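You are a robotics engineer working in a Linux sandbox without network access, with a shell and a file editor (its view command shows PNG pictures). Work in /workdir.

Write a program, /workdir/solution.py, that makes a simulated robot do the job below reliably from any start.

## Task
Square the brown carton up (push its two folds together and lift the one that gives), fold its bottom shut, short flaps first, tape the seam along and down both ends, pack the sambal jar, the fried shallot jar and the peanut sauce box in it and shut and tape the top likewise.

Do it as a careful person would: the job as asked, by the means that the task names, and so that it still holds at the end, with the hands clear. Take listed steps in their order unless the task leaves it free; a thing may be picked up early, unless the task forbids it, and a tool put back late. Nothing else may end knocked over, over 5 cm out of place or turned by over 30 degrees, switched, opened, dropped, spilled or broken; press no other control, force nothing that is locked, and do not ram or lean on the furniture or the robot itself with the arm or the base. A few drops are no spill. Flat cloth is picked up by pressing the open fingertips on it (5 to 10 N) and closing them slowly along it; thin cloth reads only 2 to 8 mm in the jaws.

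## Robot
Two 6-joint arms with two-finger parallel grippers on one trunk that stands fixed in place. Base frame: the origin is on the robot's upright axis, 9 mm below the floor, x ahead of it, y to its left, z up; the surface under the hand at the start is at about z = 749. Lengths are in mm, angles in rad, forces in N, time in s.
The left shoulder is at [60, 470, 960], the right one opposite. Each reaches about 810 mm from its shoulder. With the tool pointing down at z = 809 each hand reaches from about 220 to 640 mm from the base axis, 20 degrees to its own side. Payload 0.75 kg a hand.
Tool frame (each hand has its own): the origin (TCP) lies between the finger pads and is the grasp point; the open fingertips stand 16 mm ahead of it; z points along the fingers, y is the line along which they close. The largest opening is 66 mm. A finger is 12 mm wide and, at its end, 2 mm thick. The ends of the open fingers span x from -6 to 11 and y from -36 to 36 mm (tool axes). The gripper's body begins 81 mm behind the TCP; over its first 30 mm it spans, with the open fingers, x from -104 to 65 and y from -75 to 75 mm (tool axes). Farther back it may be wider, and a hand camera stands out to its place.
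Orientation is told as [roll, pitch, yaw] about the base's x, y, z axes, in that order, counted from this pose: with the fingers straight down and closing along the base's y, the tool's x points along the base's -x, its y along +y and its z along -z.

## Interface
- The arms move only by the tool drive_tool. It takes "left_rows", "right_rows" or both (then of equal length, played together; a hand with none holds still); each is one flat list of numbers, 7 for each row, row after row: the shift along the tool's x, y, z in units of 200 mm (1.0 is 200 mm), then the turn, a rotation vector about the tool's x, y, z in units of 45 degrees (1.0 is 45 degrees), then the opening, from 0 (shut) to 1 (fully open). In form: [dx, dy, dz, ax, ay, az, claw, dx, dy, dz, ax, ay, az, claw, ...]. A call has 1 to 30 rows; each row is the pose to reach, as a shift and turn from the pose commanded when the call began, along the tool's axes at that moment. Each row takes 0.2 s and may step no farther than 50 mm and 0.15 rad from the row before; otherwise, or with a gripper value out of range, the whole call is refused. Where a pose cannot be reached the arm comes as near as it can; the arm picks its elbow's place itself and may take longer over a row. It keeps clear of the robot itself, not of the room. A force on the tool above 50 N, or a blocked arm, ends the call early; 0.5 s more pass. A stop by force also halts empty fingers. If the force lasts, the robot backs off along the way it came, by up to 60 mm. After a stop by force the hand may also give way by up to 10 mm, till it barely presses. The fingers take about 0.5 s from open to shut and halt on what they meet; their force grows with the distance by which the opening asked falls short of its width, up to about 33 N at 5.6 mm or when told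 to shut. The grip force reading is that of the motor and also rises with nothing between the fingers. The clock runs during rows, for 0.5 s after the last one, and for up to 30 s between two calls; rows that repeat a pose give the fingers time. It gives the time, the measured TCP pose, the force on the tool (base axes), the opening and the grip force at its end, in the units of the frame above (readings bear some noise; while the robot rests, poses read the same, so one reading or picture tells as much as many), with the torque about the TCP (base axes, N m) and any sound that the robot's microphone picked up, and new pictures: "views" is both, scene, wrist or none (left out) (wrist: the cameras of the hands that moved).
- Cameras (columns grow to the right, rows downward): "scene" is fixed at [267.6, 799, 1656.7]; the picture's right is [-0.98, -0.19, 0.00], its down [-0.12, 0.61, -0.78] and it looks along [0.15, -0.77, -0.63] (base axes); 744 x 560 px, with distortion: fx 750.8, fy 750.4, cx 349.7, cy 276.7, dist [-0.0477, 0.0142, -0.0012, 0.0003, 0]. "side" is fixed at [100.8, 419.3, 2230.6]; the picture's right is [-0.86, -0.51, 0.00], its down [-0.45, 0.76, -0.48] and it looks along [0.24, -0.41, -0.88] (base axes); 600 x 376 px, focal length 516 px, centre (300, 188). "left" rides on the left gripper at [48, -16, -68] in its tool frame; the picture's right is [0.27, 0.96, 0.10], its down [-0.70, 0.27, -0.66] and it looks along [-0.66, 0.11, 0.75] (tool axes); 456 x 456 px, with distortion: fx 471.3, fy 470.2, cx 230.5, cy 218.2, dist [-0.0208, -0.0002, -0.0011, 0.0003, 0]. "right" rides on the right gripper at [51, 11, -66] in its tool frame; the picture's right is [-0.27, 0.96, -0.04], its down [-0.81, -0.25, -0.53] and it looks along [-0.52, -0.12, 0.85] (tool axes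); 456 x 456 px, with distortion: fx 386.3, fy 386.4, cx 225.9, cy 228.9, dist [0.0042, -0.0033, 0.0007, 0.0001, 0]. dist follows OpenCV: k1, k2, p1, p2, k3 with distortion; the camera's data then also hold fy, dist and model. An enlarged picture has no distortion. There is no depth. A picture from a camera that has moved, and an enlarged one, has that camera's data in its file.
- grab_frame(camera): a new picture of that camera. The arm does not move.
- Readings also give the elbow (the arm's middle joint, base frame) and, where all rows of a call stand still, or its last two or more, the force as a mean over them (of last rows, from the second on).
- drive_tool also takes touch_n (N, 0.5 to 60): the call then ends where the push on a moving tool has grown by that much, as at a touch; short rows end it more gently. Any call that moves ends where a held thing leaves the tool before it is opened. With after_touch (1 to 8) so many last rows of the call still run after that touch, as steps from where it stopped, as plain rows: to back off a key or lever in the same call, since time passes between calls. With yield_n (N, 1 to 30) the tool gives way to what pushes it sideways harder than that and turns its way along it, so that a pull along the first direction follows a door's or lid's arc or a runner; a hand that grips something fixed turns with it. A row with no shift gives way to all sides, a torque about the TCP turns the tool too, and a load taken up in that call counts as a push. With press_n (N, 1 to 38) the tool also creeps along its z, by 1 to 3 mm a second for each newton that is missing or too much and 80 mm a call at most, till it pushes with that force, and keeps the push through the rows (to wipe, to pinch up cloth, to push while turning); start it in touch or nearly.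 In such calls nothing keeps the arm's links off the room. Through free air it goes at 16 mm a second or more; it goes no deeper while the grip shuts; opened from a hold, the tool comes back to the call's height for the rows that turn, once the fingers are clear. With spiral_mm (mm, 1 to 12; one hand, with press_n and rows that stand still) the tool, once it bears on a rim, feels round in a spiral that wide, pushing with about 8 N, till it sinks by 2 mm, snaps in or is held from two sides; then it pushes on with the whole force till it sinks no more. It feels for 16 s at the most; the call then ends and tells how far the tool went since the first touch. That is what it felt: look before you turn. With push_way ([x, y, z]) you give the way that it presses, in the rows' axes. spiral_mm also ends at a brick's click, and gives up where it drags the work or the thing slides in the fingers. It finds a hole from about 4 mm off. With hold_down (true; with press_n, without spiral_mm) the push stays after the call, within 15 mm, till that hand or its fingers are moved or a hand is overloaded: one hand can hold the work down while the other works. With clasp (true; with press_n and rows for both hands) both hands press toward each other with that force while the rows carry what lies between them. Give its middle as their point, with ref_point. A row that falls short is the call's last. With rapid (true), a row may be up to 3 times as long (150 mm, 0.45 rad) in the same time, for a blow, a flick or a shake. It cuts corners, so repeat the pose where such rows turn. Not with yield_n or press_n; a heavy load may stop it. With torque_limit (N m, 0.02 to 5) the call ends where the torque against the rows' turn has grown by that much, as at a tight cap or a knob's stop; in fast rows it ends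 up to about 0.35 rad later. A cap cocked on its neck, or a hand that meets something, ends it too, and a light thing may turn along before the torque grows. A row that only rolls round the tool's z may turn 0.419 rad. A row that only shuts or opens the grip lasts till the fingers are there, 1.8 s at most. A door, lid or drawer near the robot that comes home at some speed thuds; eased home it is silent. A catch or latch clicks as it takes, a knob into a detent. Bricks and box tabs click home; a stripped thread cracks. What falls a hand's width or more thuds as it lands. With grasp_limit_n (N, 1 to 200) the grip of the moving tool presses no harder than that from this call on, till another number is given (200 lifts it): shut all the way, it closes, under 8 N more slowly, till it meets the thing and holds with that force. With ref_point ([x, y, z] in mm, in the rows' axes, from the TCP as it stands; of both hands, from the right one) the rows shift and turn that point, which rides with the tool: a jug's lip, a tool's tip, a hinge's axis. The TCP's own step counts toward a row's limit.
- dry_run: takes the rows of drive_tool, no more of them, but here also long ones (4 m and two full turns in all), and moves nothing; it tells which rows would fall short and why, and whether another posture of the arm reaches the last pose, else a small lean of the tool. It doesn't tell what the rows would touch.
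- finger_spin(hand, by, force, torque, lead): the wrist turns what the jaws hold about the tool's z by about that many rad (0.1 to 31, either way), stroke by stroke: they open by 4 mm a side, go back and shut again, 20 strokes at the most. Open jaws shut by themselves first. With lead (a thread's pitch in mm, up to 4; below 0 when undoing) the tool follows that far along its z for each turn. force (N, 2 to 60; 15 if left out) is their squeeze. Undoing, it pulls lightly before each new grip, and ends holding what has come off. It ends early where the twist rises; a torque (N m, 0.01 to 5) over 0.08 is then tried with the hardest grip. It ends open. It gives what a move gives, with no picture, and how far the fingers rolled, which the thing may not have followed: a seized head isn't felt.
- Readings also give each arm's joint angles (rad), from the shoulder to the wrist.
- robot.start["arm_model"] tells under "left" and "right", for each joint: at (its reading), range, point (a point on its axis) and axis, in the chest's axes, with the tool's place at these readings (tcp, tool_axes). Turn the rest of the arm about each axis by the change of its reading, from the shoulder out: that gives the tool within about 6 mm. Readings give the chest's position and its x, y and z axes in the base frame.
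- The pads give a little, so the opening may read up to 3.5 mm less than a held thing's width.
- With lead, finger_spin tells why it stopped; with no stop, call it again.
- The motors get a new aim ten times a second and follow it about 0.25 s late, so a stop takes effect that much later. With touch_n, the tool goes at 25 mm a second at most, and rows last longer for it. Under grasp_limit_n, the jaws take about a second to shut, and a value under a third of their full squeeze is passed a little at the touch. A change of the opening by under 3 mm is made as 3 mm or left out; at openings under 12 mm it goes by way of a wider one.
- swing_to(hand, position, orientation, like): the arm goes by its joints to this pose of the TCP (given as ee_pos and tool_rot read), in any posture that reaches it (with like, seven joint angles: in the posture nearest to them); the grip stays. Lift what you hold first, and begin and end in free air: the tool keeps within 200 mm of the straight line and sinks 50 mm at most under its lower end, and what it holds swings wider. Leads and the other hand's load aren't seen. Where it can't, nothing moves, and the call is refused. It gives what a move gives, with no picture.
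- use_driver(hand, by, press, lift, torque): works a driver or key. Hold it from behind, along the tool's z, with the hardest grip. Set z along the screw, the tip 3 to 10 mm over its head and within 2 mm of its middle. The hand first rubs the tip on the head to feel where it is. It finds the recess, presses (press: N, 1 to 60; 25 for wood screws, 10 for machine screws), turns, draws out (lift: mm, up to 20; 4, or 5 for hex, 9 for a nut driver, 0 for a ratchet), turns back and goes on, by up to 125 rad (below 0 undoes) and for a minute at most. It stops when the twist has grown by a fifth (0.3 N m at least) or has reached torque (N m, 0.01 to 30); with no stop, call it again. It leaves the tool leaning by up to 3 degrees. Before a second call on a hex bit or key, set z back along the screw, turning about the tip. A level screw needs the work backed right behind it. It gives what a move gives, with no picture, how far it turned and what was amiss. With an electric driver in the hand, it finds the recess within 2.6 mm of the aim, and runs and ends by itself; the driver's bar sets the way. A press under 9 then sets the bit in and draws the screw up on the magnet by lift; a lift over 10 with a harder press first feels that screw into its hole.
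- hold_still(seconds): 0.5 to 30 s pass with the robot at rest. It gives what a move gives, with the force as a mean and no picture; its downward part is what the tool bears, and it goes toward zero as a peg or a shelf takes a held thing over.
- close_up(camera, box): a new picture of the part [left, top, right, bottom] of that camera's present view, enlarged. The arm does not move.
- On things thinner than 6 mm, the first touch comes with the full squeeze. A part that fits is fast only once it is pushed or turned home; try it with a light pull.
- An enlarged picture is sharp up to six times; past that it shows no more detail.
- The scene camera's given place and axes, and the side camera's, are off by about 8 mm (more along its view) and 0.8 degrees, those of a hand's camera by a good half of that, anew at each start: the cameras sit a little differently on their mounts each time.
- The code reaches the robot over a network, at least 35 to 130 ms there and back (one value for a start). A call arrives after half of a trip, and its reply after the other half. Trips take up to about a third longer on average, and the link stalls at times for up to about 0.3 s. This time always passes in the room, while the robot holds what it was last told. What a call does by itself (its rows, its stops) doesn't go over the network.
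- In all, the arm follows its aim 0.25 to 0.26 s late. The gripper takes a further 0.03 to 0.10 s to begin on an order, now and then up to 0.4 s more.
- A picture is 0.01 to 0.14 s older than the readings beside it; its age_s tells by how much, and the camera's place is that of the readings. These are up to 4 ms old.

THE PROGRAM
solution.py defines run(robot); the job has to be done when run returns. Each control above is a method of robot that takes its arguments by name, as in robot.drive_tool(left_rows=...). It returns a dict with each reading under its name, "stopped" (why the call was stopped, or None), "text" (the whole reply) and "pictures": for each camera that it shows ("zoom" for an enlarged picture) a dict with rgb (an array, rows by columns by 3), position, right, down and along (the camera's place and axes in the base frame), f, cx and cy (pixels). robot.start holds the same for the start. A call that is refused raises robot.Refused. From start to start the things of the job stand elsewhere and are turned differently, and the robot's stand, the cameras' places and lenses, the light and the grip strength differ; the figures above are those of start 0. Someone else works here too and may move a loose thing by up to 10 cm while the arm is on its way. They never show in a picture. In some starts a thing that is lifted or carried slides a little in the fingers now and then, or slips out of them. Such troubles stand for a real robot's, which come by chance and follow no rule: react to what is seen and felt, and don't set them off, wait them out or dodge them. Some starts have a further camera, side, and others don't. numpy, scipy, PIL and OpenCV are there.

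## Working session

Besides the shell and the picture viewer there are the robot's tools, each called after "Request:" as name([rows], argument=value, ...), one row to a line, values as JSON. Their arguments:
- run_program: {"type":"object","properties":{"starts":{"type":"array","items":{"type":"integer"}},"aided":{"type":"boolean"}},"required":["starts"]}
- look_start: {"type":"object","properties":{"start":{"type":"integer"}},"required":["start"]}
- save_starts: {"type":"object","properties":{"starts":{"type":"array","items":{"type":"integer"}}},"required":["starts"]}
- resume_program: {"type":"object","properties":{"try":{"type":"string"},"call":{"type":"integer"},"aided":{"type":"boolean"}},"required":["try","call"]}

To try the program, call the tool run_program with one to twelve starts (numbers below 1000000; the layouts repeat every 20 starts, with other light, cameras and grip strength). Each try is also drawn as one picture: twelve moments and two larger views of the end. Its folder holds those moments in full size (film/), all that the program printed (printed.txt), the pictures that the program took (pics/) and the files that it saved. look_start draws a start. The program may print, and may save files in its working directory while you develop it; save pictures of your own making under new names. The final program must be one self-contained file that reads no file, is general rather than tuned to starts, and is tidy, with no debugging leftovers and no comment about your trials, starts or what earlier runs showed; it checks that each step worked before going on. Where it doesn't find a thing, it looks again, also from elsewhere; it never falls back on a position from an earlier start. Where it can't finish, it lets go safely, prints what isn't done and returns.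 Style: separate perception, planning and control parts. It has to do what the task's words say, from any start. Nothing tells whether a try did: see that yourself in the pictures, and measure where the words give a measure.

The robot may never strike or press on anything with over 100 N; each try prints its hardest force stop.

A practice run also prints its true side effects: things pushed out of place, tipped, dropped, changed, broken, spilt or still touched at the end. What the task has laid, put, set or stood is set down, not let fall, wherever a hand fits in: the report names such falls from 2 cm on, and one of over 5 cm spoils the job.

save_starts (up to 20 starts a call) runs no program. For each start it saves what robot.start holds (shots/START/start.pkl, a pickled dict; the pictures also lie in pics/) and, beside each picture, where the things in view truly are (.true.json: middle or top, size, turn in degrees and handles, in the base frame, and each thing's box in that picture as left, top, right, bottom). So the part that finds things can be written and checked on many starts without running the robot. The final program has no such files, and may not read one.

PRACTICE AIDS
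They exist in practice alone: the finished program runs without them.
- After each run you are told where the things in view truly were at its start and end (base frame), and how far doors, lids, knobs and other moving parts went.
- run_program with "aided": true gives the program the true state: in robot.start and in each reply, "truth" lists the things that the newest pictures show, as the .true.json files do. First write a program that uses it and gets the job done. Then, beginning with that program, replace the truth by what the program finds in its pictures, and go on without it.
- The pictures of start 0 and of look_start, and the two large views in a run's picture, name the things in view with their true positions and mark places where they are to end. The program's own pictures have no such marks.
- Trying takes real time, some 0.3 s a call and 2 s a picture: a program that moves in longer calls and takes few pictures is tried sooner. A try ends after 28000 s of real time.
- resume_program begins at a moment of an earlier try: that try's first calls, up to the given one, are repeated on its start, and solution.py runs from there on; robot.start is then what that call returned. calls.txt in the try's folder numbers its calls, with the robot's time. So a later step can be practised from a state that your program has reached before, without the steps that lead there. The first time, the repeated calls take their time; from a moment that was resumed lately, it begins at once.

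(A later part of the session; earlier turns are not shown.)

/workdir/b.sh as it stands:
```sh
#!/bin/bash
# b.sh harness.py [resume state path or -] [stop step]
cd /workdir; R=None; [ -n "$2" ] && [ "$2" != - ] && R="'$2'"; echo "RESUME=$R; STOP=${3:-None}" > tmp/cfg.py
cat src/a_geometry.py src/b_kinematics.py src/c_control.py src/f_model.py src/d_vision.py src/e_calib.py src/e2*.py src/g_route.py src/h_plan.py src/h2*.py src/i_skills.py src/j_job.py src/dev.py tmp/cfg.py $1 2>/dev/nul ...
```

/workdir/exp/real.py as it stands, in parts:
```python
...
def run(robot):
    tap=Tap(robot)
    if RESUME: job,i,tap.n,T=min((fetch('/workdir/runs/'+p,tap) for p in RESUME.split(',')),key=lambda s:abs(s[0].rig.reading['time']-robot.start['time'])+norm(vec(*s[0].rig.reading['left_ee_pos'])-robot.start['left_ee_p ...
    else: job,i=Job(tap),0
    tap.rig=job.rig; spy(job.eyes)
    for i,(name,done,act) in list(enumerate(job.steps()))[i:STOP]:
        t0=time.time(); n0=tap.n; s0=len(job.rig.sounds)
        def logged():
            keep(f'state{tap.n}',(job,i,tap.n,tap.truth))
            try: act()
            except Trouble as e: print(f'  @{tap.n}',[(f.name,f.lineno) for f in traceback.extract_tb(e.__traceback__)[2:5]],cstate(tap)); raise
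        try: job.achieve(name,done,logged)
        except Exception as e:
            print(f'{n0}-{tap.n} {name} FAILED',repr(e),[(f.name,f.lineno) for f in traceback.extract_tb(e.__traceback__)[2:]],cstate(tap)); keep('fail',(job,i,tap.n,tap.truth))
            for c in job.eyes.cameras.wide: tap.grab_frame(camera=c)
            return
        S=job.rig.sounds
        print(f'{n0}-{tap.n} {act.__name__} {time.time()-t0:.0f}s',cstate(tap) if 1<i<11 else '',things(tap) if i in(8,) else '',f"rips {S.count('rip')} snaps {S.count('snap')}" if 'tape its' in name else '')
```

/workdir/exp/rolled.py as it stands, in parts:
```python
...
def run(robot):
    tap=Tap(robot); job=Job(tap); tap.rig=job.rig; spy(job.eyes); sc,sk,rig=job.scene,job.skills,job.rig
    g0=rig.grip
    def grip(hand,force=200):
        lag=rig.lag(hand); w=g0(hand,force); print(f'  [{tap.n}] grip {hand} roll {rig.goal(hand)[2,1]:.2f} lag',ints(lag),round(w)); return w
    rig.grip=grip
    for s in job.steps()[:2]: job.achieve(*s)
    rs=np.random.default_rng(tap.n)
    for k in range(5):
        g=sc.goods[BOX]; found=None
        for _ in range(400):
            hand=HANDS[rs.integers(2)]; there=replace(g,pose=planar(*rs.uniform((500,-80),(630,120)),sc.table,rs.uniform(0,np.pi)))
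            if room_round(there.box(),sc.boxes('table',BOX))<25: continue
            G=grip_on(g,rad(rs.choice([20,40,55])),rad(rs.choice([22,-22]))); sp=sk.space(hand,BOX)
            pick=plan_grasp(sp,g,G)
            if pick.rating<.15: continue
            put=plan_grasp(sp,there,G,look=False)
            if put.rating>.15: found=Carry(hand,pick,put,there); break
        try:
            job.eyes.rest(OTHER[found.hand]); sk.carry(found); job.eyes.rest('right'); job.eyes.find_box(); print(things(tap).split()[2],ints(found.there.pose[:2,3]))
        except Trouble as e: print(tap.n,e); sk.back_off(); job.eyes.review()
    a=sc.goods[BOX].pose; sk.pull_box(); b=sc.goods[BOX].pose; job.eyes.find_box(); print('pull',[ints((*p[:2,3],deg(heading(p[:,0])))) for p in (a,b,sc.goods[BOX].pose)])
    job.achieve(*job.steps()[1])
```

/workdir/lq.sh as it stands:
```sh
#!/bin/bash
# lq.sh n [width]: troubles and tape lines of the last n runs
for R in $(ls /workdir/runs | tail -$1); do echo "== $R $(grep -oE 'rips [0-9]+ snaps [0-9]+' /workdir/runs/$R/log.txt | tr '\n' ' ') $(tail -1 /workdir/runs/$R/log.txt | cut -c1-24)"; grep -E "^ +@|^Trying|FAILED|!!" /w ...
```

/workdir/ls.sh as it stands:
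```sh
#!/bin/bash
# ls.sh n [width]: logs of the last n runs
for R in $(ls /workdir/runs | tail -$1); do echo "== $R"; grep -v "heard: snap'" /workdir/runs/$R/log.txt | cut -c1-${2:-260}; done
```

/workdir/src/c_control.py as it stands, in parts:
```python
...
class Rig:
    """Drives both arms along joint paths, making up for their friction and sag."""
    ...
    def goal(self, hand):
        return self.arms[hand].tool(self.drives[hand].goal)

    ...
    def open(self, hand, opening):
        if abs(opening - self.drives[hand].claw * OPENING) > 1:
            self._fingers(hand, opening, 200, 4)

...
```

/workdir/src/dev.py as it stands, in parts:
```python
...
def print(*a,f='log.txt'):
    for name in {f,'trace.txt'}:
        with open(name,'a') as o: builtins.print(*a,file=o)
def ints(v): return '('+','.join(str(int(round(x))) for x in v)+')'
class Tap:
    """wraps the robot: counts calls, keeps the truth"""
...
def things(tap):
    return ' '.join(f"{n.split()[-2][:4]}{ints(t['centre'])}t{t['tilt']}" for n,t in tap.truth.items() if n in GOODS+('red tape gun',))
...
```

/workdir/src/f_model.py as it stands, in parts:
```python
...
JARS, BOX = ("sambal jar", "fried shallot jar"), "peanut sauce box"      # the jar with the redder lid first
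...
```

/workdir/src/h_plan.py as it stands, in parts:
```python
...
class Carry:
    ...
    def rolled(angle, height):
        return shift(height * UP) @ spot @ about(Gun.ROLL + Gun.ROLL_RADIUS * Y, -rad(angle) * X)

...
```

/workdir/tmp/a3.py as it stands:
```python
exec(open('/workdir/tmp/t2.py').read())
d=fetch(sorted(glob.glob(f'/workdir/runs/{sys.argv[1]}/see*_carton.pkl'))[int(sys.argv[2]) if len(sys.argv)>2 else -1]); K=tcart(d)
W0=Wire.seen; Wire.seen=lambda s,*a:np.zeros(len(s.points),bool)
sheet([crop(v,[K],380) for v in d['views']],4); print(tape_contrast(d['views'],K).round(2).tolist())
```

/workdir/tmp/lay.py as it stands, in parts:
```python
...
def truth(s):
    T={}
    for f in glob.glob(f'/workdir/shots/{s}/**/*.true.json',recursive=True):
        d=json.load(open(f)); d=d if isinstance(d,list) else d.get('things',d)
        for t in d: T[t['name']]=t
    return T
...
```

Request:
run_program(starts=[49,6,44], aided=true)

```text
start 49: the program crashed; ended at 84 s after 43 calls; force stops 0; side effects: none; picture: runs/072_start49/film.png
truly, at the start (base frame, mm): brown carton middle [458.0, -267.0, 742.0], turned -107.0 degrees; sambal jar middle [460.0, -77.0, 779.0], turned -101.0 degrees; brown carton inside top [418.0, -255.0, 814.0], turned -107.0 degrees; fried shallot jar middle [497.0, 16.0, 779.0], turned -116.0 degrees; peanut sauce box middle [620.0, -63.0, 759.0], turned -11.0 degrees; brown carton back bottom flap middle [337.0, -377.0, 751.0], turned to 0.0 degrees (shut 90.0, open 0.0); brown carton front bottom flap middle [378.0, -243.0, 742.0], turned to 0.0 degrees (shut 90.0, open 0.0); brown carton back wall middle [417.0, -401.0, 751.0], turned to 178.0 degrees (shut 90.0, open 0.0); brown carton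 left bottom flap middle [391.0, -215.0, 748.0], turned to 0.0 degrees (shut 90.0, open 0.0); brown carton left wall middle [467.0, -238.0, 748.0], turned to 2.0 degrees (shut 90.0, open 0.0); brown carton back top flap middle [498.0, -426.0, 751.0], turned to 0.0 degrees (shut 90.0, open 0.0); brown carton front top flap middle [538.0, -292.0, 742.0], turned to 0.0 degrees (shut 90.0, open 0.0); brown carton left top flap middle [543.0, -262.0, 748.0], turned to 0.0 degrees (shut 90.0, open 0.0)
truly, at the end (base frame, mm): brown carton middle [458.0, -267.0, 742.0], turned -107.0 degrees; sambal jar middle [460.0, -77.0, 779.0], turned -101.0 degrees; brown carton inside top [418.0, -255.0, 814.0], turned -107.0 degrees; fried shallot jar middle [497.0, 16.0, 779.0], turned -116.0 degrees; peanut sauce box middle [620.0, -63.0, 759.0], turned -11.0 degrees; red tape gun middle [444.0, -707.0, 769.0], turned 54.0 degrees; brown carton right wall middle [408.0, -430.0, 744.0], turned to 2.0 degrees (shut 90.0, open 0.0); brown carton back bottom flap middle [337.0, -377.0, 751.0], turned to 0.0 degrees (shut 90.0, open 0.0); brown carton back wall middle [417.0, -401.0, 751.0], turned to 178.0 degrees (shut 90.0, open 0.0); brown carton right top flap middle [485.0, -453.0, 744.0], turned to -0.0 degrees (shut 90.0, open 0.0); brown carton back top flap middle [498.0, -426.0, 751.0], turned to 0.0 degrees (shut 90.0, open 0.0)
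truly, parts that move: brown carton back bottom flap turns from 90 (shut) to 0 (open) degrees: 0 at the start, 0 to 0 on the way, 0 at the end; brown carton front bottom flap turns from 90 (shut) to 0 (open) degrees: 0 at the start, 0 to 0 on the way, 0 at the end; brown carton back wall turns from 90 (shut) to 0 (open) degrees: 178 at the start, 178 to 178 on the way, 178 at the end; brown carton left bottom flap turns from 90 (shut) to 0 (open) degrees: 0 at the start, 0 to 0 on the way, 0 at the end; brown carton left wall turns from 90 (shut) to 0 (open) degrees: 2 at the start, 2 to 2 on the way, 2 at the end; brown carton back top flap turns from 90 (shut) to 0 (open) degrees: 0 at the start, 0 to 0 on the way, 0 at the end; brown carton front top flap turns from 90 (shut) to 0 (open) degrees: 0 at the start, 0 to 0 on the way, 0 at the end; brown carton left top flap turns from 90 (shut) to 0 (open) degrees: 0 at the start, 0 to 0 on the way, 0 at the end
Traceback (most recent call last):
  File "solution.py", line 3042, in run
    for s in job.steps()[:2]: job.achieve(*s)
                              ~~~~~~~~~~~^^^^
  File "solution.py", line 2771, in achieve
    act()
    ~~~^^
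  File "solution.py", line 2783, in survey
    self.eyes.survey()
    ~~~~~~~~~~~~~~~~^^
  File "solution.py", line 2183, in survey
    scene, around = self.scene, self.calibrate()
                                ~~~~~~~~~~~~~~^^
  File "solution.py", line 2173, in calibrate
    pose, good = calibrate(cameras, before + views + self._overview(pose[:3, 3], 260), pose)
                 ~~~~~~~~~^^^^^^^^^^^^^^^^^^^^^^^^^^^^^^^^^^^^^^^^^^^^^^^^^^^^^^^^^^^^^^^^^^
  File "solution.py", line 3027, in g
    if name not in('find_jars','find_box','find_gun') or eyes.scene.corner is not None: note(eyes,name[5:],V,*(a[1:] if name!='calibrate' else (a[0],a[2])),*([a[0].others] if name=='find_near' else []))
                                                                                        ~~~~^^^^^^^^^^^^^^^^^^^^^^^^^^^^^^^^^^^^^^^^^^^^^^^^^^^^^^^^^^^^^^^^^^^^^^^^^^^^^^^^^^^^^^^^^^^^^^^^^^^^^^^^^^^^^^
  File "solution.py", line 3007, in note
    tap=eyes.rig.robot; keep(f'see{tap.n:03}_{kind}',dict(views=V,scene=eyes.scene,off=getattr(eyes,'off',np.eye(4)),truth=tap.truth,true=tap.K,more=more,n=tap.n))
                        ~~~~^^^^^^^^^^^^^^^^^^^^^^^^^^^^^^^^^^^^^^^^^^^^^^^^^^^^^^^^^^^^^^^^^^^^^^^^^^^^^^^^^^^^^^^^^^^^^^^^^^^^^^^^^^^^^^^^^^^^^^^^^^^^^^^^^^^^^^^
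  File "solution.py", line 2994, in keep
    with open(name+'.pkl','wb') as f: Pk(f).dump(obj)
                                      ~~~~~~~~~~^^^^^
AttributeError: Can't get local object 'run.<locals>.grip'

start 6: the program crashed; ended at 76 s after 41 calls; force stops 0; side effects: none; picture: runs/072_start6/film.png
truly, at the start (base frame, mm): brown carton middle [421.0, -303.0, 733.0], turned -120.0 degrees; sambal jar middle [389.0, 61.0, 768.0], turned -95.0 degrees; brown carton inside top [384.0, -282.0, 805.0], turned -120.0 degrees; fried shallot jar middle [373.0, -49.0, 768.0], turned -75.0 degrees; peanut sauce box middle [512.0, -50.0, 751.0], turned 99.0 degrees; brown carton back wall middle [350.0, -424.0, 742.0], turned to 178.0 degrees (shut 90.0, open 0.0); brown carton back top flap middle [423.0, -466.0, 742.0], turned to 0.0 degrees (shut 90.0, open 0.0); brown carton back bottom flap middle [278.0, -382.0, 742.0], turned to 0.0 degrees (shut 90.0, open 0.0); brown carton left wall middle [436.0, -277.0, 739.0], turned to 2.0 degrees (shut 90.0, open 0.0); brown carton front top flap middle [493.0, -345.0, 733.0], turned to 0.0 degrees (shut 90.0, open 0.0); brown carton front bottom flap middle [348.0, -261.0, 733.0], turned to 0.0 degrees (shut 90.0, open 0.0); brown carton left top flap middle [505.0, -317.0, 739.0], turned to 0.0 degrees (shut 90.0, open 0.0); brown carton left bottom flap middle [366.0, -237.0, 739.0], turned to 0.0 degrees (shut 90.0, open 0.0); carton leaflet middle [737.0, -420.0, 864.0], turned -116.0 degrees; red tape gun middle [345.0, -708.0, 760.0], turned -47.0 degrees
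truly, at the end (base frame, mm): brown carton middle [421.0, -303.0, 733.0], turned -120.0 degrees; sambal jar middle [389.0, 61.0, 768.0], turned -95.0 degrees; brown carton inside top [384.0, -282.0, 805.0], turned -120.0 degrees; fried shallot jar middle [373.0, -49.0, 768.0], turned -75.0 degrees; peanut sauce box middle [512.0, -50.0, 751.0], turned 99.0 degrees; red tape gun middle [345.0, -708.0, 760.0], turned -47.0 degrees; brown carton right top flap middle [404.0, -490.0, 735.0], turned to -0.0 degrees (shut 90.0, open 0.0); brown carton back top flap middle [423.0, -466.0, 742.0], turned to 0.0 degrees (shut 90.0, open 0.0); brown carton back wall middle [350.0, -424.0, 742.0], turned to 178.0 degrees (shut 90.0, open 0.0); brown carton back bottom flap middle [278.0, -382.0, 742.0], turned to 0.0 degrees (shut 90.0, open 0.0)
truly, parts that move: brown carton back wall turns from 90 (shut) to 0 (open) degrees: 178 at the start, 178 to 178 on the way, 178 at the end; brown carton back top flap turns from 90 (shut) to 0 (open) degrees: 0 at the start, 0 to 0 on the way, 0 at the end; brown carton back bottom flap turns from 90 (shut) to 0 (open) degrees: 0 at the start, 0 to 0 on the way, 0 at the end; brown carton left wall turns from 90 (shut) to 0 (open) degrees: 2 at the start, 2 to 2 on the way, 2 at the end; brown carton front top flap turns from 90 (shut) to 0 (open) degrees: 0 at the start, 0 to 0 on the way, 0 at the end; brown carton front bottom flap turns from 90 (shut) to 0 (open) degrees: 0 at the start, 0 to 0 on the way, 0 at the end; brown carton left top flap turns from 90 (shut) to 0 (open) degrees: 0 at the start, 0 to 0 on the way, 0 at the end; brown carton left bottom flap turns from 90 (shut) to 0 (open) degrees: 0 at the start, 0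 to 0 on the way, 0 at the end
Traceback (most recent call last):
  File "solution.py", line 3042, in run
    for s in job.steps()[:2]: job.achieve(*s)
                              ~~~~~~~~~~~^^^^
  File "solution.py", line 2771, in achieve
    act()
    ~~~^^
  File "solution.py", line 2783, in survey
    self.eyes.survey()
    ~~~~~~~~~~~~~~~~^^
  File "solution.py", line 2183, in survey
    scene, around = self.scene, self.calibrate()
                                ~~~~~~~~~~~~~~^^
  File "solution.py", line 2173, in calibrate
    pose, good = calibrate(cameras, before + views + self._overview(pose[:3, 3], 260), pose)
                 ~~~~~~~~~^^^^^^^^^^^^^^^^^^^^^^^^^^^^^^^^^^^^^^^^^^^^^^^^^^^^^^^^^^^^^^^^^^
  File "solution.py", line 3027, in g
    if name not in('find_jars','find_box','find_gun') or eyes.scene.corner is not None: note(eyes,name[5:],V,*(a[1:] if name!='calibrate' else (a[0],a[2])),*([a[0].others] if name=='find_near' else []))
                                                                                        ~~~~^^^^^^^^^^^^^^^^^^^^^^^^^^^^^^^^^^^^^^^^^^^^^^^^^^^^^^^^^^^^^^^^^^^^^^^^^^^^^^^^^^^^^^^^^^^^^^^^^^^^^^^^^^^^^^
  File "solution.py", line 3007, in note
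    tap=eyes.rig.robot; keep(f'see{tap.n:03}_{kind}',dict(views=V,scene=eyes.scene,off=getattr(eyes,'off',np.eye(4)),truth=tap.truth,true=tap.K,more=more,n=tap.n))
                        ~~~~^^^^^^^^^^^^^^^^^^^^^^^^^^^^^^^^^^^^^^^^^^^^^^^^^^^^^^^^^^^^^^^^^^^^^^^^^^^^^^^^^^^^^^^^^^^^^^^^^^^^^^^^^^^^^^^^^^^^^^^^^^^^^^^^^^^^^^^
  File "solution.py", line 2994, in keep
    with open(name+'.pkl','wb') as f: Pk(f).dump(obj)
                                      ~~~~~~~~~~^^^^^
AttributeError: Can't get local object 'run.<locals>.grip'

start 44: the program crashed; ended at 73 s after 40 calls; force stops 0; side effects: none; picture: runs/072_start44/film.png
truly, at the start (base frame, mm): brown carton middle [438.0, -217.0, 751.0], turned -86.0 degrees; sambal jar middle [454.0, 25.0, 786.0], turned -90.0 degrees; brown carton inside top [396.0, -219.0, 823.0], turned -86.0 degrees; fried shallot jar middle [457.0, 158.0, 786.0], turned -119.0 degrees; peanut sauce box middle [579.0, 29.0, 769.0], turned 149.0 degrees; brown carton back wall middle [447.0, -356.0, 760.0], turned to 178.0 degrees (shut 90.0, open 0.0); brown carton back bottom flap middle [363.0, -361.0, 760.0], turned to 0.0 degrees (shut 90.0, open 0.0); brown carton left wall middle [437.0, -187.0, 757.0], turned to 2.0 degrees (shut 90.0, open 0.0); brown carton front bottom flap middle [355.0, -222.0, 751.0], turned to 0.0 degrees (shut 90.0, open 0.0); brown carton left bottom flap middle [357.0, -191.0, 757.0], turned to 0.0 degrees (shut 90.0, open 0.0); brown carton back top flap middle [531.0, -351.0, 760.0], turned to 0.0 degrees (shut 90.0, open 0.0); brown carton front top flap middle [522.0, -211.0, 751.0], turned to 0.0 degrees (shut 90.0, open 0.0); brown carton left top flap middle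 [516.0, -182.0, 757.0], turned to 0.0 degrees (shut 90.0, open 0.0); carton leaflet middle [786.0, -236.0, 882.0], turned -117.0 degrees; red tape gun middle [456.0, -635.0, 778.0], turned -25.0 degrees
truly, at the end (base frame, mm): brown carton middle [438.0, -217.0, 751.0], turned -86.0 degrees; sambal jar middle [454.0, 25.0, 786.0], turned -90.0 degrees; brown carton inside top [396.0, -219.0, 823.0], turned -86.0 degrees; fried shallot jar middle [457.0, 158.0, 786.0], turned -119.0 degrees; peanut sauce box middle [579.0, 29.0, 769.0], turned 149.0 degrees; red tape gun middle [456.0, -635.0, 778.0], turned -25.0 degrees; brown carton back bottom flap middle [363.0, -361.0, 760.0], turned to 0.0 degrees (shut 90.0, open 0.0); brown carton back wall middle [447.0, -356.0, 760.0], turned to 178.0 degrees (shut 90.0, open 0.0)
truly, parts that move: brown carton back wall turns from 90 (shut) to 0 (open) degrees: 178 at the start, 178 to 178 on the way, 178 at the end; brown carton back bottom flap turns from 90 (shut) to 0 (open) degrees: 0 at the start, 0 to 0 on the way, 0 at the end; brown carton left wall turns from 90 (shut) to 0 (open) degrees: 2 at the start, 2 to 2 on the way, 2 at the end; brown carton front bottom flap turns from 90 (shut) to 0 (open) degrees: 0 at the start, 0 to 0 on the way, 0 at the end; brown carton left bottom flap turns from 90 (shut) to 0 (open) degrees: 0 at the start, 0 to 0 on the way, 0 at the end; brown carton back top flap turns from 90 (shut) to 0 (open) degrees: 0 at the start, 0 to 0 on the way, 0 at the end; brown carton front top flap turns from 90 (shut) to 0 (open) degrees: 0 at the start, 0 to 0 on the way, 0 at the end; brown carton left top flap turns from 90 (shut) to 0 (open) degrees: 0 at the start, 0 to 0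 on the way, 0 at the end
Traceback (most recent call last):
  File "solution.py", line 3042, in run
    for s in job.steps()[:2]: job.achieve(*s)
                              ~~~~~~~~~~~^^^^
  File "solution.py", line 2771, in achieve
    act()
    ~~~^^
  File "solution.py", line 2783, in survey
    self.eyes.survey()
    ~~~~~~~~~~~~~~~~^^
  File "solution.py", line 2183, in survey
    scene, around = self.scene, self.calibrate()
                                ~~~~~~~~~~~~~~^^
  File "solution.py", line 2173, in calibrate
    pose, good = calibrate(cameras, before + views + self._overview(pose[:3, 3], 260), pose)
                 ~~~~~~~~~^^^^^^^^^^^^^^^^^^^^^^^^^^^^^^^^^^^^^^^^^^^^^^^^^^^^^^^^^^^^^^^^^^
  File "solution.py", line 3027, in g
    if name not in('find_jars','find_box','find_gun') or eyes.scene.corner is not None: note(eyes,name[5:],V,*(a[1:] if name!='calibrate' else (a[0],a[2])),*([a[0].others] if name=='find_near' else []))
                                                                                        ~~~~^^^^^^^^^^^^^^^^^^^^^^^^^^^^^^^^^^^^^^^^^^^^^^^^^^^^^^^^^^^^^^^^^^^^^^^^^^^^^^^^^^^^^^^^^^^^^^^^^^^^^^^^^^^^^^
  File "solution.py", line 3007, in note
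    tap=eyes.rig.robot; keep(f'see{tap.n:03}_{kind}',dict(views=V,scene=eyes.scene,off=getattr(eyes,'off',np.eye(4)),truth=tap.truth,true=tap.K,more=more,n=tap.n))
                        ~~~~^^^^^^^^^^^^^^^^^^^^^^^^^^^^^^^^^^^^^^^^^^^^^^^^^^^^^^^^^^^^^^^^^^^^^^^^^^^^^^^^^^^^^^^^^^^^^^^^^^^^^^^^^^^^^^^^^^^^^^^^^^^^^^^^^^^^^^^
  File "solution.py", line 2994, in keep
    with open(name+'.pkl','wb') as f: Pk(f).dump(obj)
                                      ~~~~~~~~~~^^^^^
AttributeError: Can't get local object 'run.<locals>.grip'
```

```bash
cd /workdir; ./ls.sh 3 120
```

```text
== 072_start44
== 072_start49
== 072_start6grep: /workdir/runs/072_start44/log.txt: No such file or directory
grep: /workdir/runs/072_start49/log.txt: No such file or directory
grep: /workdir/runs/072_start6/log.txt: No such file or directory
```

```bash
cd /workdir; python3 - <<'E'
s=open('exp/rolled.py').read(); r=open('exp/real.py').read()
res=r[r.index('    tap=Tap(robot)\n'):r.index('    for i,(name')]
a=s.index('    tap=Tap(robot); job=Job'); b=s.index('    for s in job.steps')
s=s[:a]+res+'''    sc,sk,rig=job.scene,job.skills,job.rig; g0=Rig.grip; job.nudge=0
    def grip(rig,hand,force=200):
        lag=rig.lag(hand); w=g0(rig,hand,force); print(f'  [{tap.n}] grip {hand} roll {rig.goal(hand)[2,1]:.2f} lag',ints(lag),round(w)); return w
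    Rig.grip=grip
'''+s[b:]
s=s.replace("things(tap).split()[2]","ints(tap.truth[BOX]['centre'][:2])")
open('exp/rolled.py','w').write(s)
E
ls runs/071_start4/state??.pkl; ./b.sh exp/rolled.py 071_start49/state61.pkl,070_start6/state59.pkl
```

```text
runs/071_start4/state59.pkl
```

Request:
resume_program(try="071_start49", call=61, aided=true)

```text
start 49: the program ran to its end; ended at 598 s after 228 calls; force stops 0; side effects: none; picture: runs/073_start49/film.png
truly, at the start (base frame, mm): brown carton middle [458.0, -267.0, 742.0], turned -107.0 degrees; sambal jar middle [460.0, -77.0, 779.0], turned -101.0 degrees; brown carton inside top [418.0, -255.0, 814.0], turned -107.0 degrees; fried shallot jar middle [497.0, 16.0, 779.0], turned -116.0 degrees; peanut sauce box middle [620.0, -63.0, 759.0], turned -11.0 degrees; brown carton back bottom flap middle [337.0, -377.0, 751.0], turned to 0.0 degrees (shut 90.0, open 0.0); brown carton front bottom flap middle [378.0, -243.0, 742.0], turned to 0.0 degrees (shut 90.0, open 0.0); brown carton back wall middle [417.0, -401.0, 751.0], turned to 178.0 degrees (shut 90.0, open 0.0); brown carton left bottom flap middle [391.0, -215.0, 748.0], turned to 0.0 degrees (shut 90.0, open 0.0); brown carton left wall middle [467.0, -238.0, 748.0], turned to 2.0 degrees (shut 90.0, open 0.0); brown carton back top flap middle [498.0, -426.0, 751.0], turned to 0.0 degrees (shut 90.0, open 0.0); brown carton front top flap middle [538.0, -292.0, 742.0], turned to 0.0 degrees (shut 90.0, open 0.0); brown carton left top flap middle [543.0, -262.0, 748.0], turned to 0.0 degrees (shut 90.0, open 0.0)
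truly, at the end (base frame, mm): brown carton middle [458.0, -267.0, 742.0], turned -107.0 degrees; sambal jar middle [575.0, 190.0, 779.0], turned -106.0 degrees; brown carton inside top [418.0, -255.0, 814.0], turned -107.0 degrees; fried shallot jar middle [555.0, 261.0, 779.0], turned -92.0 degrees; peanut sauce box middle [445.0, 275.0, 759.0], turned 171.0 degrees; red tape gun middle [444.0, -707.0, 769.0], turned 54.0 degrees; brown carton right wall middle [408.0, -430.0, 744.0], turned to 2.0 degrees (shut 90.0, open 0.0); brown carton back bottom flap middle [337.0, -377.0, 751.0], turned to 0.0 degrees (shut 90.0, open 0.0); brown carton back wall middle [417.0, -401.0, 751.0], turned to 178.0 degrees (shut 90.0, open 0.0); brown carton right top flap middle [485.0, -453.0, 744.0], turned to -0.0 degrees (shut 90.0, open 0.0); brown carton back top flap middle [498.0, -426.0, 751.0], turned to 0.0 degrees (shut 90.0, open 0.0)
truly, parts that move: brown carton back bottom flap turns from 90 (shut) to 0 (open) degrees: 0 at the start, 0 to 0 on the way, 0 at the end; brown carton front bottom flap turns from 90 (shut) to 0 (open) degrees: 0 at the start, 0 to 0 on the way, 0 at the end; brown carton back wall turns from 90 (shut) to 0 (open) degrees: 178 at the start, 178 to 178 on the way, 178 at the end; brown carton left bottom flap turns from 90 (shut) to 0 (open) degrees: 0 at the start, 0 to 0 on the way, 0 at the end; brown carton left wall turns from 90 (shut) to 0 (open) degrees: 2 at the start, 2 to 2 on the way, 2 at the end; brown carton back top flap turns from 90 (shut) to 0 (open) degrees: 0 at the start, 0 to 0 on the way, 0 at the end; brown carton front top flap turns from 90 (shut) to 0 (open) degrees: 0 at the start, 0 to 0 on the way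, 0 at the end; brown carton left top flap turns from 90 (shut) to 0 (open) degrees: 0 at the start, 0 to 0 on the way, 0 at the end
```

```bash
cd /workdir; ./ls.sh 1 120
```

```text
== 073_start49
  [66] grip left roll 0.00 lag (1,-1,2) 43
  [80] grip left roll 0.00 lag (-2,0,-1) 43
  [96] grip right roll 0.37 lag (1,-1,2) 60
  [113] grip left roll 0.00 lag (1,1,0) 52
  [134] grip left roll 0.37 lag (0,-1,1) 60
(513,76) (510,77)
  [155] grip right roll 0.37 lag (2,0,3) 60
(524,-61) (531,-55)
  [179] grip right roll 0.37 lag (1,0,1) 60
(608,-69) (609,-68)
  [202] grip right roll 0.37 lag (1,-2,1) 60
(590,-13) (592,-13)
  [223] grip right roll 0.37 lag (2,-1,1) 60
(608,-72) (612,-68)
pull ['(613,-69,49)', '(507,-97,49)', '(510,-102,48)']
  [258] grip right roll -0.00 lag (1,-1,0) 52
  [274] grip left roll 0.00 lag (0,0,1) 52
```

```bash
cd /workdir; cp -r src old/src_ctx12b; ./b.sh exp/real.py; python3 tmp/a3.py 071_start45 -1 >/dev/null; for d in runs/0{62,67,70,71}_*; do ls $d/pics | grep -q side || echo -n "$d "; done; echo; sed -n 60,200p src/a_geometry.py
```

```text
def level(v):
    return np.asarray(v, float) * [1, 1, 0]


def expm(rotvec):
    return cv2.Rodrigues(np.asarray(rotvec, float))[0]


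def logm(R):
    return Rotation.from_matrix(R).as_rotvec()


def frame(R=np.eye(3), p=(0, 0, 0)):
    T = np.eye(4)
    T[:3, :3], T[:3, 3] = R, p
    return T


def shift(*p):
    return frame(p=np.ravel(p))


def spin(axis, angle):
    """Turn about coordinate axis 0, 1 or 2; an array of angles gives an array of poses."""
    T = np.zeros(np.shape(angle) + (4, 4))
    i, j = (axis + 1) % 3, (axis + 2) % 3
    T[..., axis, axis] = T[..., 3, 3] = 1
    T[..., i, i] = T[..., j, j] = np.cos(angle)
    T[..., j, i] = np.sin(angle)
    T[..., i, j] = -T[..., j, i]
    return T


def planar(x, y, z, yaw):
    return shift(x, y, z) @ spin(2, yaw)


def nudge(v):
    """Pose from three shifts and a rotation vector."""
    return frame(expm(v[3:6]), v[:3])


def about(point, rotvec):
    R = expm(rotvec)
    return frame(R, point - R @ point)


def inv(T):
    return frame(T[:3, :3].T, -T[:3, :3].T @ T[:3, 3])


def apply(T, points):
    return np.asarray(points, float) @ T[:3, :3].T + T[:3, 3]


def gap(A, B):
    """Distance and angle between two poses."""
    cos = (np.einsum("...ij,...ij", A[..., :3, :3], B[..., :3, :3]) - 1) / 2
    return norm(A[..., :3, 3] - B[..., :3, 3]), np.arccos(np.clip(cos, -1, 1))


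def close_to(A, B, distance, degrees):
    return bool(np.less(gap(A, B), (distance, rad(degrees))).all())


def blend(A, B, t):
    R = A[:3, :3] @ expm(t * logm(A[:3, :3].T @ B[:3, :3]))
    return frame(R, (1 - t) * A[:3, 3] + t * B[:3, 3])


def aim(z, x=None, y=None):
    """Axes with this z, and with x or y as near as can be to the direction given."""
    z = unit(z)
    x = unit(np.cross(y, z) if x is None else x - z * (x @ z))
    return np.c_[x, np.cross(z, x), z]


def lean(toward, angle):
    """The direction straight down, swung by an angle toward a level direction."""
    return unit(level(toward)) * np.sin(angle) - UP * np.cos(angle)


CORNERS = np.array(list(itertools.product((-1., 1.), repeat=3)))


@dataclass
class Box:
    pose: np.ndarray
    half: np.ndarray

    @classmethod
    def spanning(cls, low, high, pose=np.eye(4)):
        low, high = np.asarray(low, float), np.asarray(high, float)
        return cls(pose @ shift((low + high) / 2), np.abs(high - low) / 2)

    def corners(self):
        return apply(self.pose, CORNERS * self.half)

    def _beyond(self, points):
        return np.abs(points) - self.half

    def distance(self, points):
        out = self._beyond((points - self.pose[:3, 3]) @ self.pose[:3, :3])
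        return norm(np.maximum(out, 0)) + np.minimum(out.max(-1), 0)

    def hides(self, points, eye):
        start = (points - self.pose[:3, 3]) @ self.pose[:3, :3]
        way = (eye - points) @ self.pose[:3, :3] + 1e-9
        a, b = (-self.half - start) / way, (self.half - start) / way
        return np.maximum(np.minimum(a, b).max(-1), 0) < np.minimum(np.maximum(a, b).min(-1), 1)


class Drum(Box):
    """A box of which only the cylinder round its z is solid."""

    def _beyond(self, points):
        return np.stack([norm(points[..., :2]), np.abs(points[..., 2])], -1) - self.half[1:]


def beads(a, b, count):
    """A row of spheres (x, y, z, radius) from one to another."""
    return np.linspace(a, b, count)
```

View /workdir/tmp/v.png

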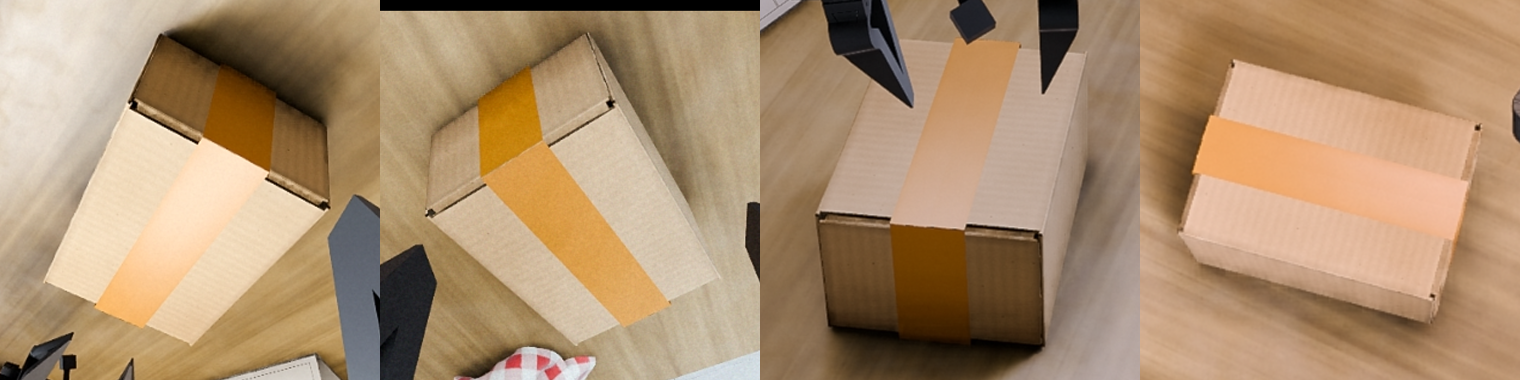

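```bash
cd /workdir && wc -l src/*.py && cat b.sh && cat src/d_vision.py
```

```text
   182 src/a_geometry.py
   183 src/b_kinematics.py
   243 src/c_control.py
   247 src/d_vision.py
    91 src/dev.py
   323 src/e2_wire.py
    90 src/e2x_table.py
   114 src/e_calib.py
   172 src/f_model.py
   179 src/g_route.py
   197 src/h2_eyes.py
   369 src/h_plan.py
   434 src/i_skills.py
   180 src/j_job.py
  3004 total
#!/bin/bash
# b.sh harness.py [resume state path or -] [stop step]
cd /workdir; R=None; [ -n "$2" ] && [ "$2" != - ] && R="'$2'"; echo "RESUME=$R; STOP=${3:-None}" > tmp/cfg.py
cat src/a_geometry.py src/b_kinematics.py src/c_control.py src/f_model.py src/d_vision.py src/e_calib.py src/e2*.py src/g_route.py src/h_plan.py src/h2*.py src/i_skills.py src/j_job.py src/dev.py tmp/cfg.py $1 2>/dev/null > solution.py; python3 -m py_compile solution.py

# ======================================================================================
# Perception: pictures, edges and model fitting
# ======================================================================================

COLOUR_AXES = np.array([[.33, .33, .33], [1.2, -1.2, 0], [.6, .6, -1.2]], np.float32)
WARMTH = np.float32([0, .5, 1])              # red against blue, from those axes


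def camera_pose(picture):
    U, _, V = np.linalg.svd(np.c_[picture["right"], picture["down"], picture["along"]])
    return frame(U @ V, picture["position"])


def sample(image, pixels, mode=cv2.INTER_LINEAR):
    """An image's values at pixels given in an array of any shape; zero outside it."""
    flat = np.asarray(pixels, np.float32).reshape(-1, 2)
    grid = np.resize(flat, (len(flat) // 1024 + 1, 1024, 2))
    values = cv2.remap(image, grid, None, mode).reshape((-1,) + image.shape[2:])
    return values[:len(flat)].reshape(np.shape(pixels)[:-1] + image.shape[2:])


def edge_directions(colour, shown, blur):
    """Directions across an image's edges, as vectors of the doubled angle with a length of up to one."""
    turned = ((cv2.Sobel(colour, -1, 1, 0) + 1j * cv2.Sobel(colour, -1, 0, 1)) ** 2).sum(2) / 16
    size = np.abs(turned) + 1e-9
    turned = turned / size * np.clip((np.sqrt(size) - .02) / .08, 0, 1) * cv2.erode(shown.astype(np.uint8), np.ones((3, 3)))
    return cv2.GaussianBlur(np.dstack([turned.real, turned.imag]).astype(np.float32), (0, 0), blur)


class View:
    """A picture with its camera's lens and pose, and a mask of what the robot leaves clear."""

    def __init__(self, picture, camera, joints=None):
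        self.camera, self.joints = camera, joints
        self.rgb = np.ascontiguousarray(picture["rgb"])
        self.focal = vec(picture["f"], picture.get("fy", picture["f"]))
        self.centre = vec(picture["cx"], picture["cy"]) - .5
        self.dist = np.array(picture.get("dist", np.zeros(5)), float)
        self.told = self.pose = camera_pose(picture)
        self.colour = cv2.GaussianBlur(self.rgb.astype(np.float32) @ COLOUR_AXES.T, (0, 0), .6)
        self.set_clear(np.ones(self.rgb.shape[:2], np.uint8))

    def set_clear(self, clear):
        self.room = cv2.distanceTransform(np.pad(clear, 1), cv2.DIST_L2, 3)[1:-1, 1:-1].copy()

    @property
    def eye(self):
        return self.pose[:3, 3]

    def depth(self, points):
        return (points - self.eye) @ self.pose[:3, 2]

    def pixel_size(self, points):
        return np.maximum(self.depth(points), 1) / self.focal[0]

    def project(self, points):
        d = (points - self.eye) @ self.pose[:3, :3]
        x, y = np.moveaxis(d[..., :2] / np.maximum(d[..., 2:], 1), -1, 0)
        k1, k2, p1, p2, _ = self.dist
        r = x * x + y * y
        near, grow = r < 1, 1 + k1 * np.minimum(r, 1) + k2 * np.minimum(r, 1) ** 2
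        return self.centre + self.focal * np.stack([x * grow + near * (2 * p1 * x * y + p2 * (r + 2 * x * x)),
                                                    y * grow + near * (2 * p2 * x * y + p1 * (r + 2 * y * y))], -1)

    def rays(self, pixels):
        flat = (np.reshape(pixels, (-1, 1, 2)) - self.centre) / self.focal
        flat = cv2.undistortPoints(flat, np.eye(3), self.dist).reshape(-1, 2)
        return unit(np.c_[flat, np.ones(len(flat))] @ self.pose[:3, :3].T).reshape(np.shape(pixels)[:-1] + (3,))

    def on_level(self, pixels, z):
        rays = self.rays(pixels)
        return self.eye + rays * (z - self.eye[2]) / np.minimum(rays[..., 2:], -1e-3)

    def shows(self, points, margin=2.):
        return (sample(self.room, self.project(points)) > margin) & (self.depth(points) > 20)

    def outline(self, points, tangents):
        """Pixels of edge points, and unit normals of the edges there."""
        pixels = self.project(points)
        return pixels, unit(self.project(points + tangents) - pixels)[..., ::-1] * [1, -1]

    def tones(self, soften, dark=25):
        """The picture in logarithmic brightness and tints, in which light and shade differ little."""
        return cv2.GaussianBlur(np.log(self.rgb.astype(np.float32) + dark) @ COLOUR_AXES.T, (0, 0), soften)

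    def cover(self, mask, centres, radii):
        """Blank in a mask the hull of some spheres."""
        front = self.depth(centres) > 12
        if front.any():
            ring = np.array([self.pose[:3, :3] @ along(a) for a in np.arange(8) * np.pi / 4])
            pixels = self.project(centres[front, None] + radii[front, None, None] * ring).reshape(-1, 2)
            cv2.fillConvexPoly(mask, cv2.convexHull(np.clip(pixels, -8000, 8000).astype(np.int32)), 0)


class Cameras:
    """Takes pictures and gives them their calibrated poses."""

    def __init__(self, rig, start):
        self.rig = rig
        pictures = start["pictures"]
        self.wide = {name: View(pictures[name], name) for name in ("scene", "side") if name in pictures}
        self.fix = {name: np.zeros(6) for name in self.wide}
        self.lens = {h: View(pictures[h], h) for h in HANDS}
        self.on_tool = {h: inv(rig.arms[h].read_pose(start)) @ self.lens[h].told for h in HANDS}

    def mount(self, hand):
        told, error = self.on_tool[hand], self.rig.arms[hand].mount
        return frame(error[:3, :3] @ told[:3, :3], told[:3, 3] + error[:3, 3])

    def place(self, view):
        """Set a view's pose by the calibration as it stands."""
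        if view.camera in HANDS:
            view.pose = self.rig.arms[view.camera].tool(view.joints) @ self.mount(view.camera)
        else:
            view.pose = view.told @ nudge(self.fix[view.camera])
        return view

    def _view(self, picture, camera):
        view = View(picture, camera)
        if camera in HANDS:
            view.joints = self.rig.arms[camera].ideal_joints(view.told @ inv(self.on_tool[camera]),
                                                             self.rig.joints(camera))
        return self.mask_robot(self.place(view))

    def mask_robot(self, view):
        clear = np.ones(view.rgb.shape[:2], np.uint8)
        for hand, arm in self.rig.arms.items():
            frames = arm.links(self.rig.joints(hand))
            parts = arm.parts(self.rig.opening(hand))
            for link, spheres in parts[-2:] if hand == view.camera else parts:
                view.cover(clear, apply(frames[link], spheres[:, :3]), spheres[:, 3] + 3)
        view.set_clear(clear)
        return view

    def take(self, camera):
        return self._view(self.rig.robot.grab_frame(camera=camera)["pictures"][camera], camera)

    def enlarge(self, camera, point, radius):
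        """An enlarged picture of a fixed camera round a point."""
        wide = self.place(self.wide[camera])
        size = vec(*wide.rgb.shape[1::-1])
        half = size / size[1] * np.clip(radius / wide.pixel_size(point), size[1] / 12, size[1] / 2)
        middle = np.clip(wide.project(point), half, size - half)
        box = [int(v) for v in (*(middle - half), *(middle + half))]
        return self._view(self.rig.robot.close_up(camera=camera, box=box)["pictures"]["zoom"], camera)


def solve(residuals, start, scale, softness, mean=None, rounds=2, trust=.5):
    """Robust least squares with a prior (mean, scale) on the unknowns; gives them and their spread."""
    mean = start if mean is None else mean
    z, eye = (start - mean) / scale, np.eye(len(start))
    for _ in range(rounds):
        r = residuals(mean + z * scale)
        J = np.array([(residuals(mean + (z + 1e-3 * e) * scale) - r) / 1e-3 for e in eye]).T
        step = 0 * z
        for _ in range(12):
            weight = trust / (1 + ((r + J @ step) / softness) ** 2)
            H = J.T @ (J * weight[:, None]) + eye
            step = np.linalg.solve(H, -J.T @ (weight * r) - z)
        z = z + step
    residuals(mean + z * scale)
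    return mean + z * scale, np.sqrt(np.diag(np.linalg.inv(H))) * scale


class Edges:
    """The picture's edges that lie nearest to a model's edge points, within a reach (pixels).

    With innermost, the first strong edge from the model's inside outward is taken instead.
    """

    def __init__(self, view, points, tangents, reach, visible=True, innermost=False, weakest=2.5):
        self.view = view
        pixels, normals = view.outline(points, tangents)
        self.shown = view.shows(points, reach + 1) & visible
        pixels, normals = pixels[self.shown], normals[self.shown]
        offsets = np.arange(-reach - 1, reach + 1.01, .5)
        across = pixels[:, None] + offsets[:, None] * normals[:, None]
        profile = np.mean([sample(view.colour, across + t * normals[:, None, ::-1] * [1, -1], cv2.INTER_CUBIC)
                           for t in (-3, -1.5, 0, 1.5, 3)], 0)
        slope = norm(profile[:, 2:] - profile[:, :-2])
        before, here, after, offsets = slope[:, :-2], slope[:, 1:-1], slope[:, 2:], offsets[2:-2]
        floor = np.maximum(weakest, (.4 if innermost else .15) * here.max(1, keepdims=True))
        peak = (here >= before) & (here > after) & (here > floor)
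        best = (peak if innermost else peak * np.sqrt(here) * np.exp(-2 * (offsets / reach) ** 2)).argmax(1)
        a, b, c = (v[np.arange(len(best)), best] for v in (before, here, after))
        offset = offsets[best] + .25 * (a - c) / np.minimum(a - 2 * b + c, -1e-6)
        found = peak.any(1)
        self.index = np.flatnonzero(self.shown)[found]
        self.normals = normals[found]
        self.pixels = (pixels + normals * offset[:, None])[found]

    def misses(self, points):
        return ((self.view.project(points[self.index]) - self.pixels) * self.normals).sum(1)

    def hits(self, points, within=1.):
        return int((np.abs(self.misses(points)) < within).sum())


class Plan:
    """A level grid of square cells, into which views are redrawn as seen from above."""

    def __init__(self, middle, half, cell):
        self.cell = cell
        xs, ys = (np.arange(-h, h, cell) for h in half)
        self.points = np.stack(np.broadcast_arrays(xs[None], ys[:, None], 0.), -1) + middle

    def draw(self, view, image):
        return sample(image, view.project(self.points))

    def edge_field(self, view, blur):
        soften = np.clip(.4 * self.cell / view.pixel_size(self.points.mean((0, 1))), .5, 4)
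        return edge_directions(self.draw(view, view.tones(soften)), view.shows(self.points), blur / self.cell)

    def match(self, image, pattern, yaws, scales=(1.,)):
        """Best (score, pose, scale) of a pattern: a function of yaw that gives points and their weights."""
        best = (-np.inf, None, None)
        for yaw, scale in itertools.product(yaws, scales):
            points, weights = pattern(yaw)
            cells = np.round(points[:, :2] * scale / self.cell).astype(int)
            half = np.abs(cells).max(0)
            kernel = np.zeros((2 * half[1] + 1, 2 * half[0] + 1, image.shape[2]), np.float32)
            np.add.at(kernel, (cells[:, 1] + half[1], cells[:, 0] + half[0]), weights)
            score = sum(cv2.filter2D(image[..., c], -1, kernel[..., c], borderType=cv2.BORDER_CONSTANT)
                        for c in range(image.shape[2]))
            row, column = np.unravel_index(score.argmax(), score.shape)
            if score[row, column] / len(points) > best[0]:
                best = (score[row, column] / len(points), planar(*self.points[row, column], yaw), scale)
        return best


def segments(lines, spacing):
    """Points and tangents along straight lines."""
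    points, tangents = [], []
    for a, b in np.asarray(lines, float):
        count = max(1, int(norm(b - a) / spacing))
        points.append(a + (b - a) * ((np.arange(count) + .5) / count)[:, None])
        tangents.append(np.tile(unit(b - a), (count, 1)))
    return np.concatenate(points), np.concatenate(tangents)


def edge_pattern(points, tangents):
    def pattern(yaw):
        doubled = 2 * (np.arctan2(tangents[:, 1], tangents[:, 0]) + yaw + np.pi / 2)
        return apply(spin(2, yaw), points), np.c_[np.cos(doubled), np.sin(doubled)]
    return pattern
```

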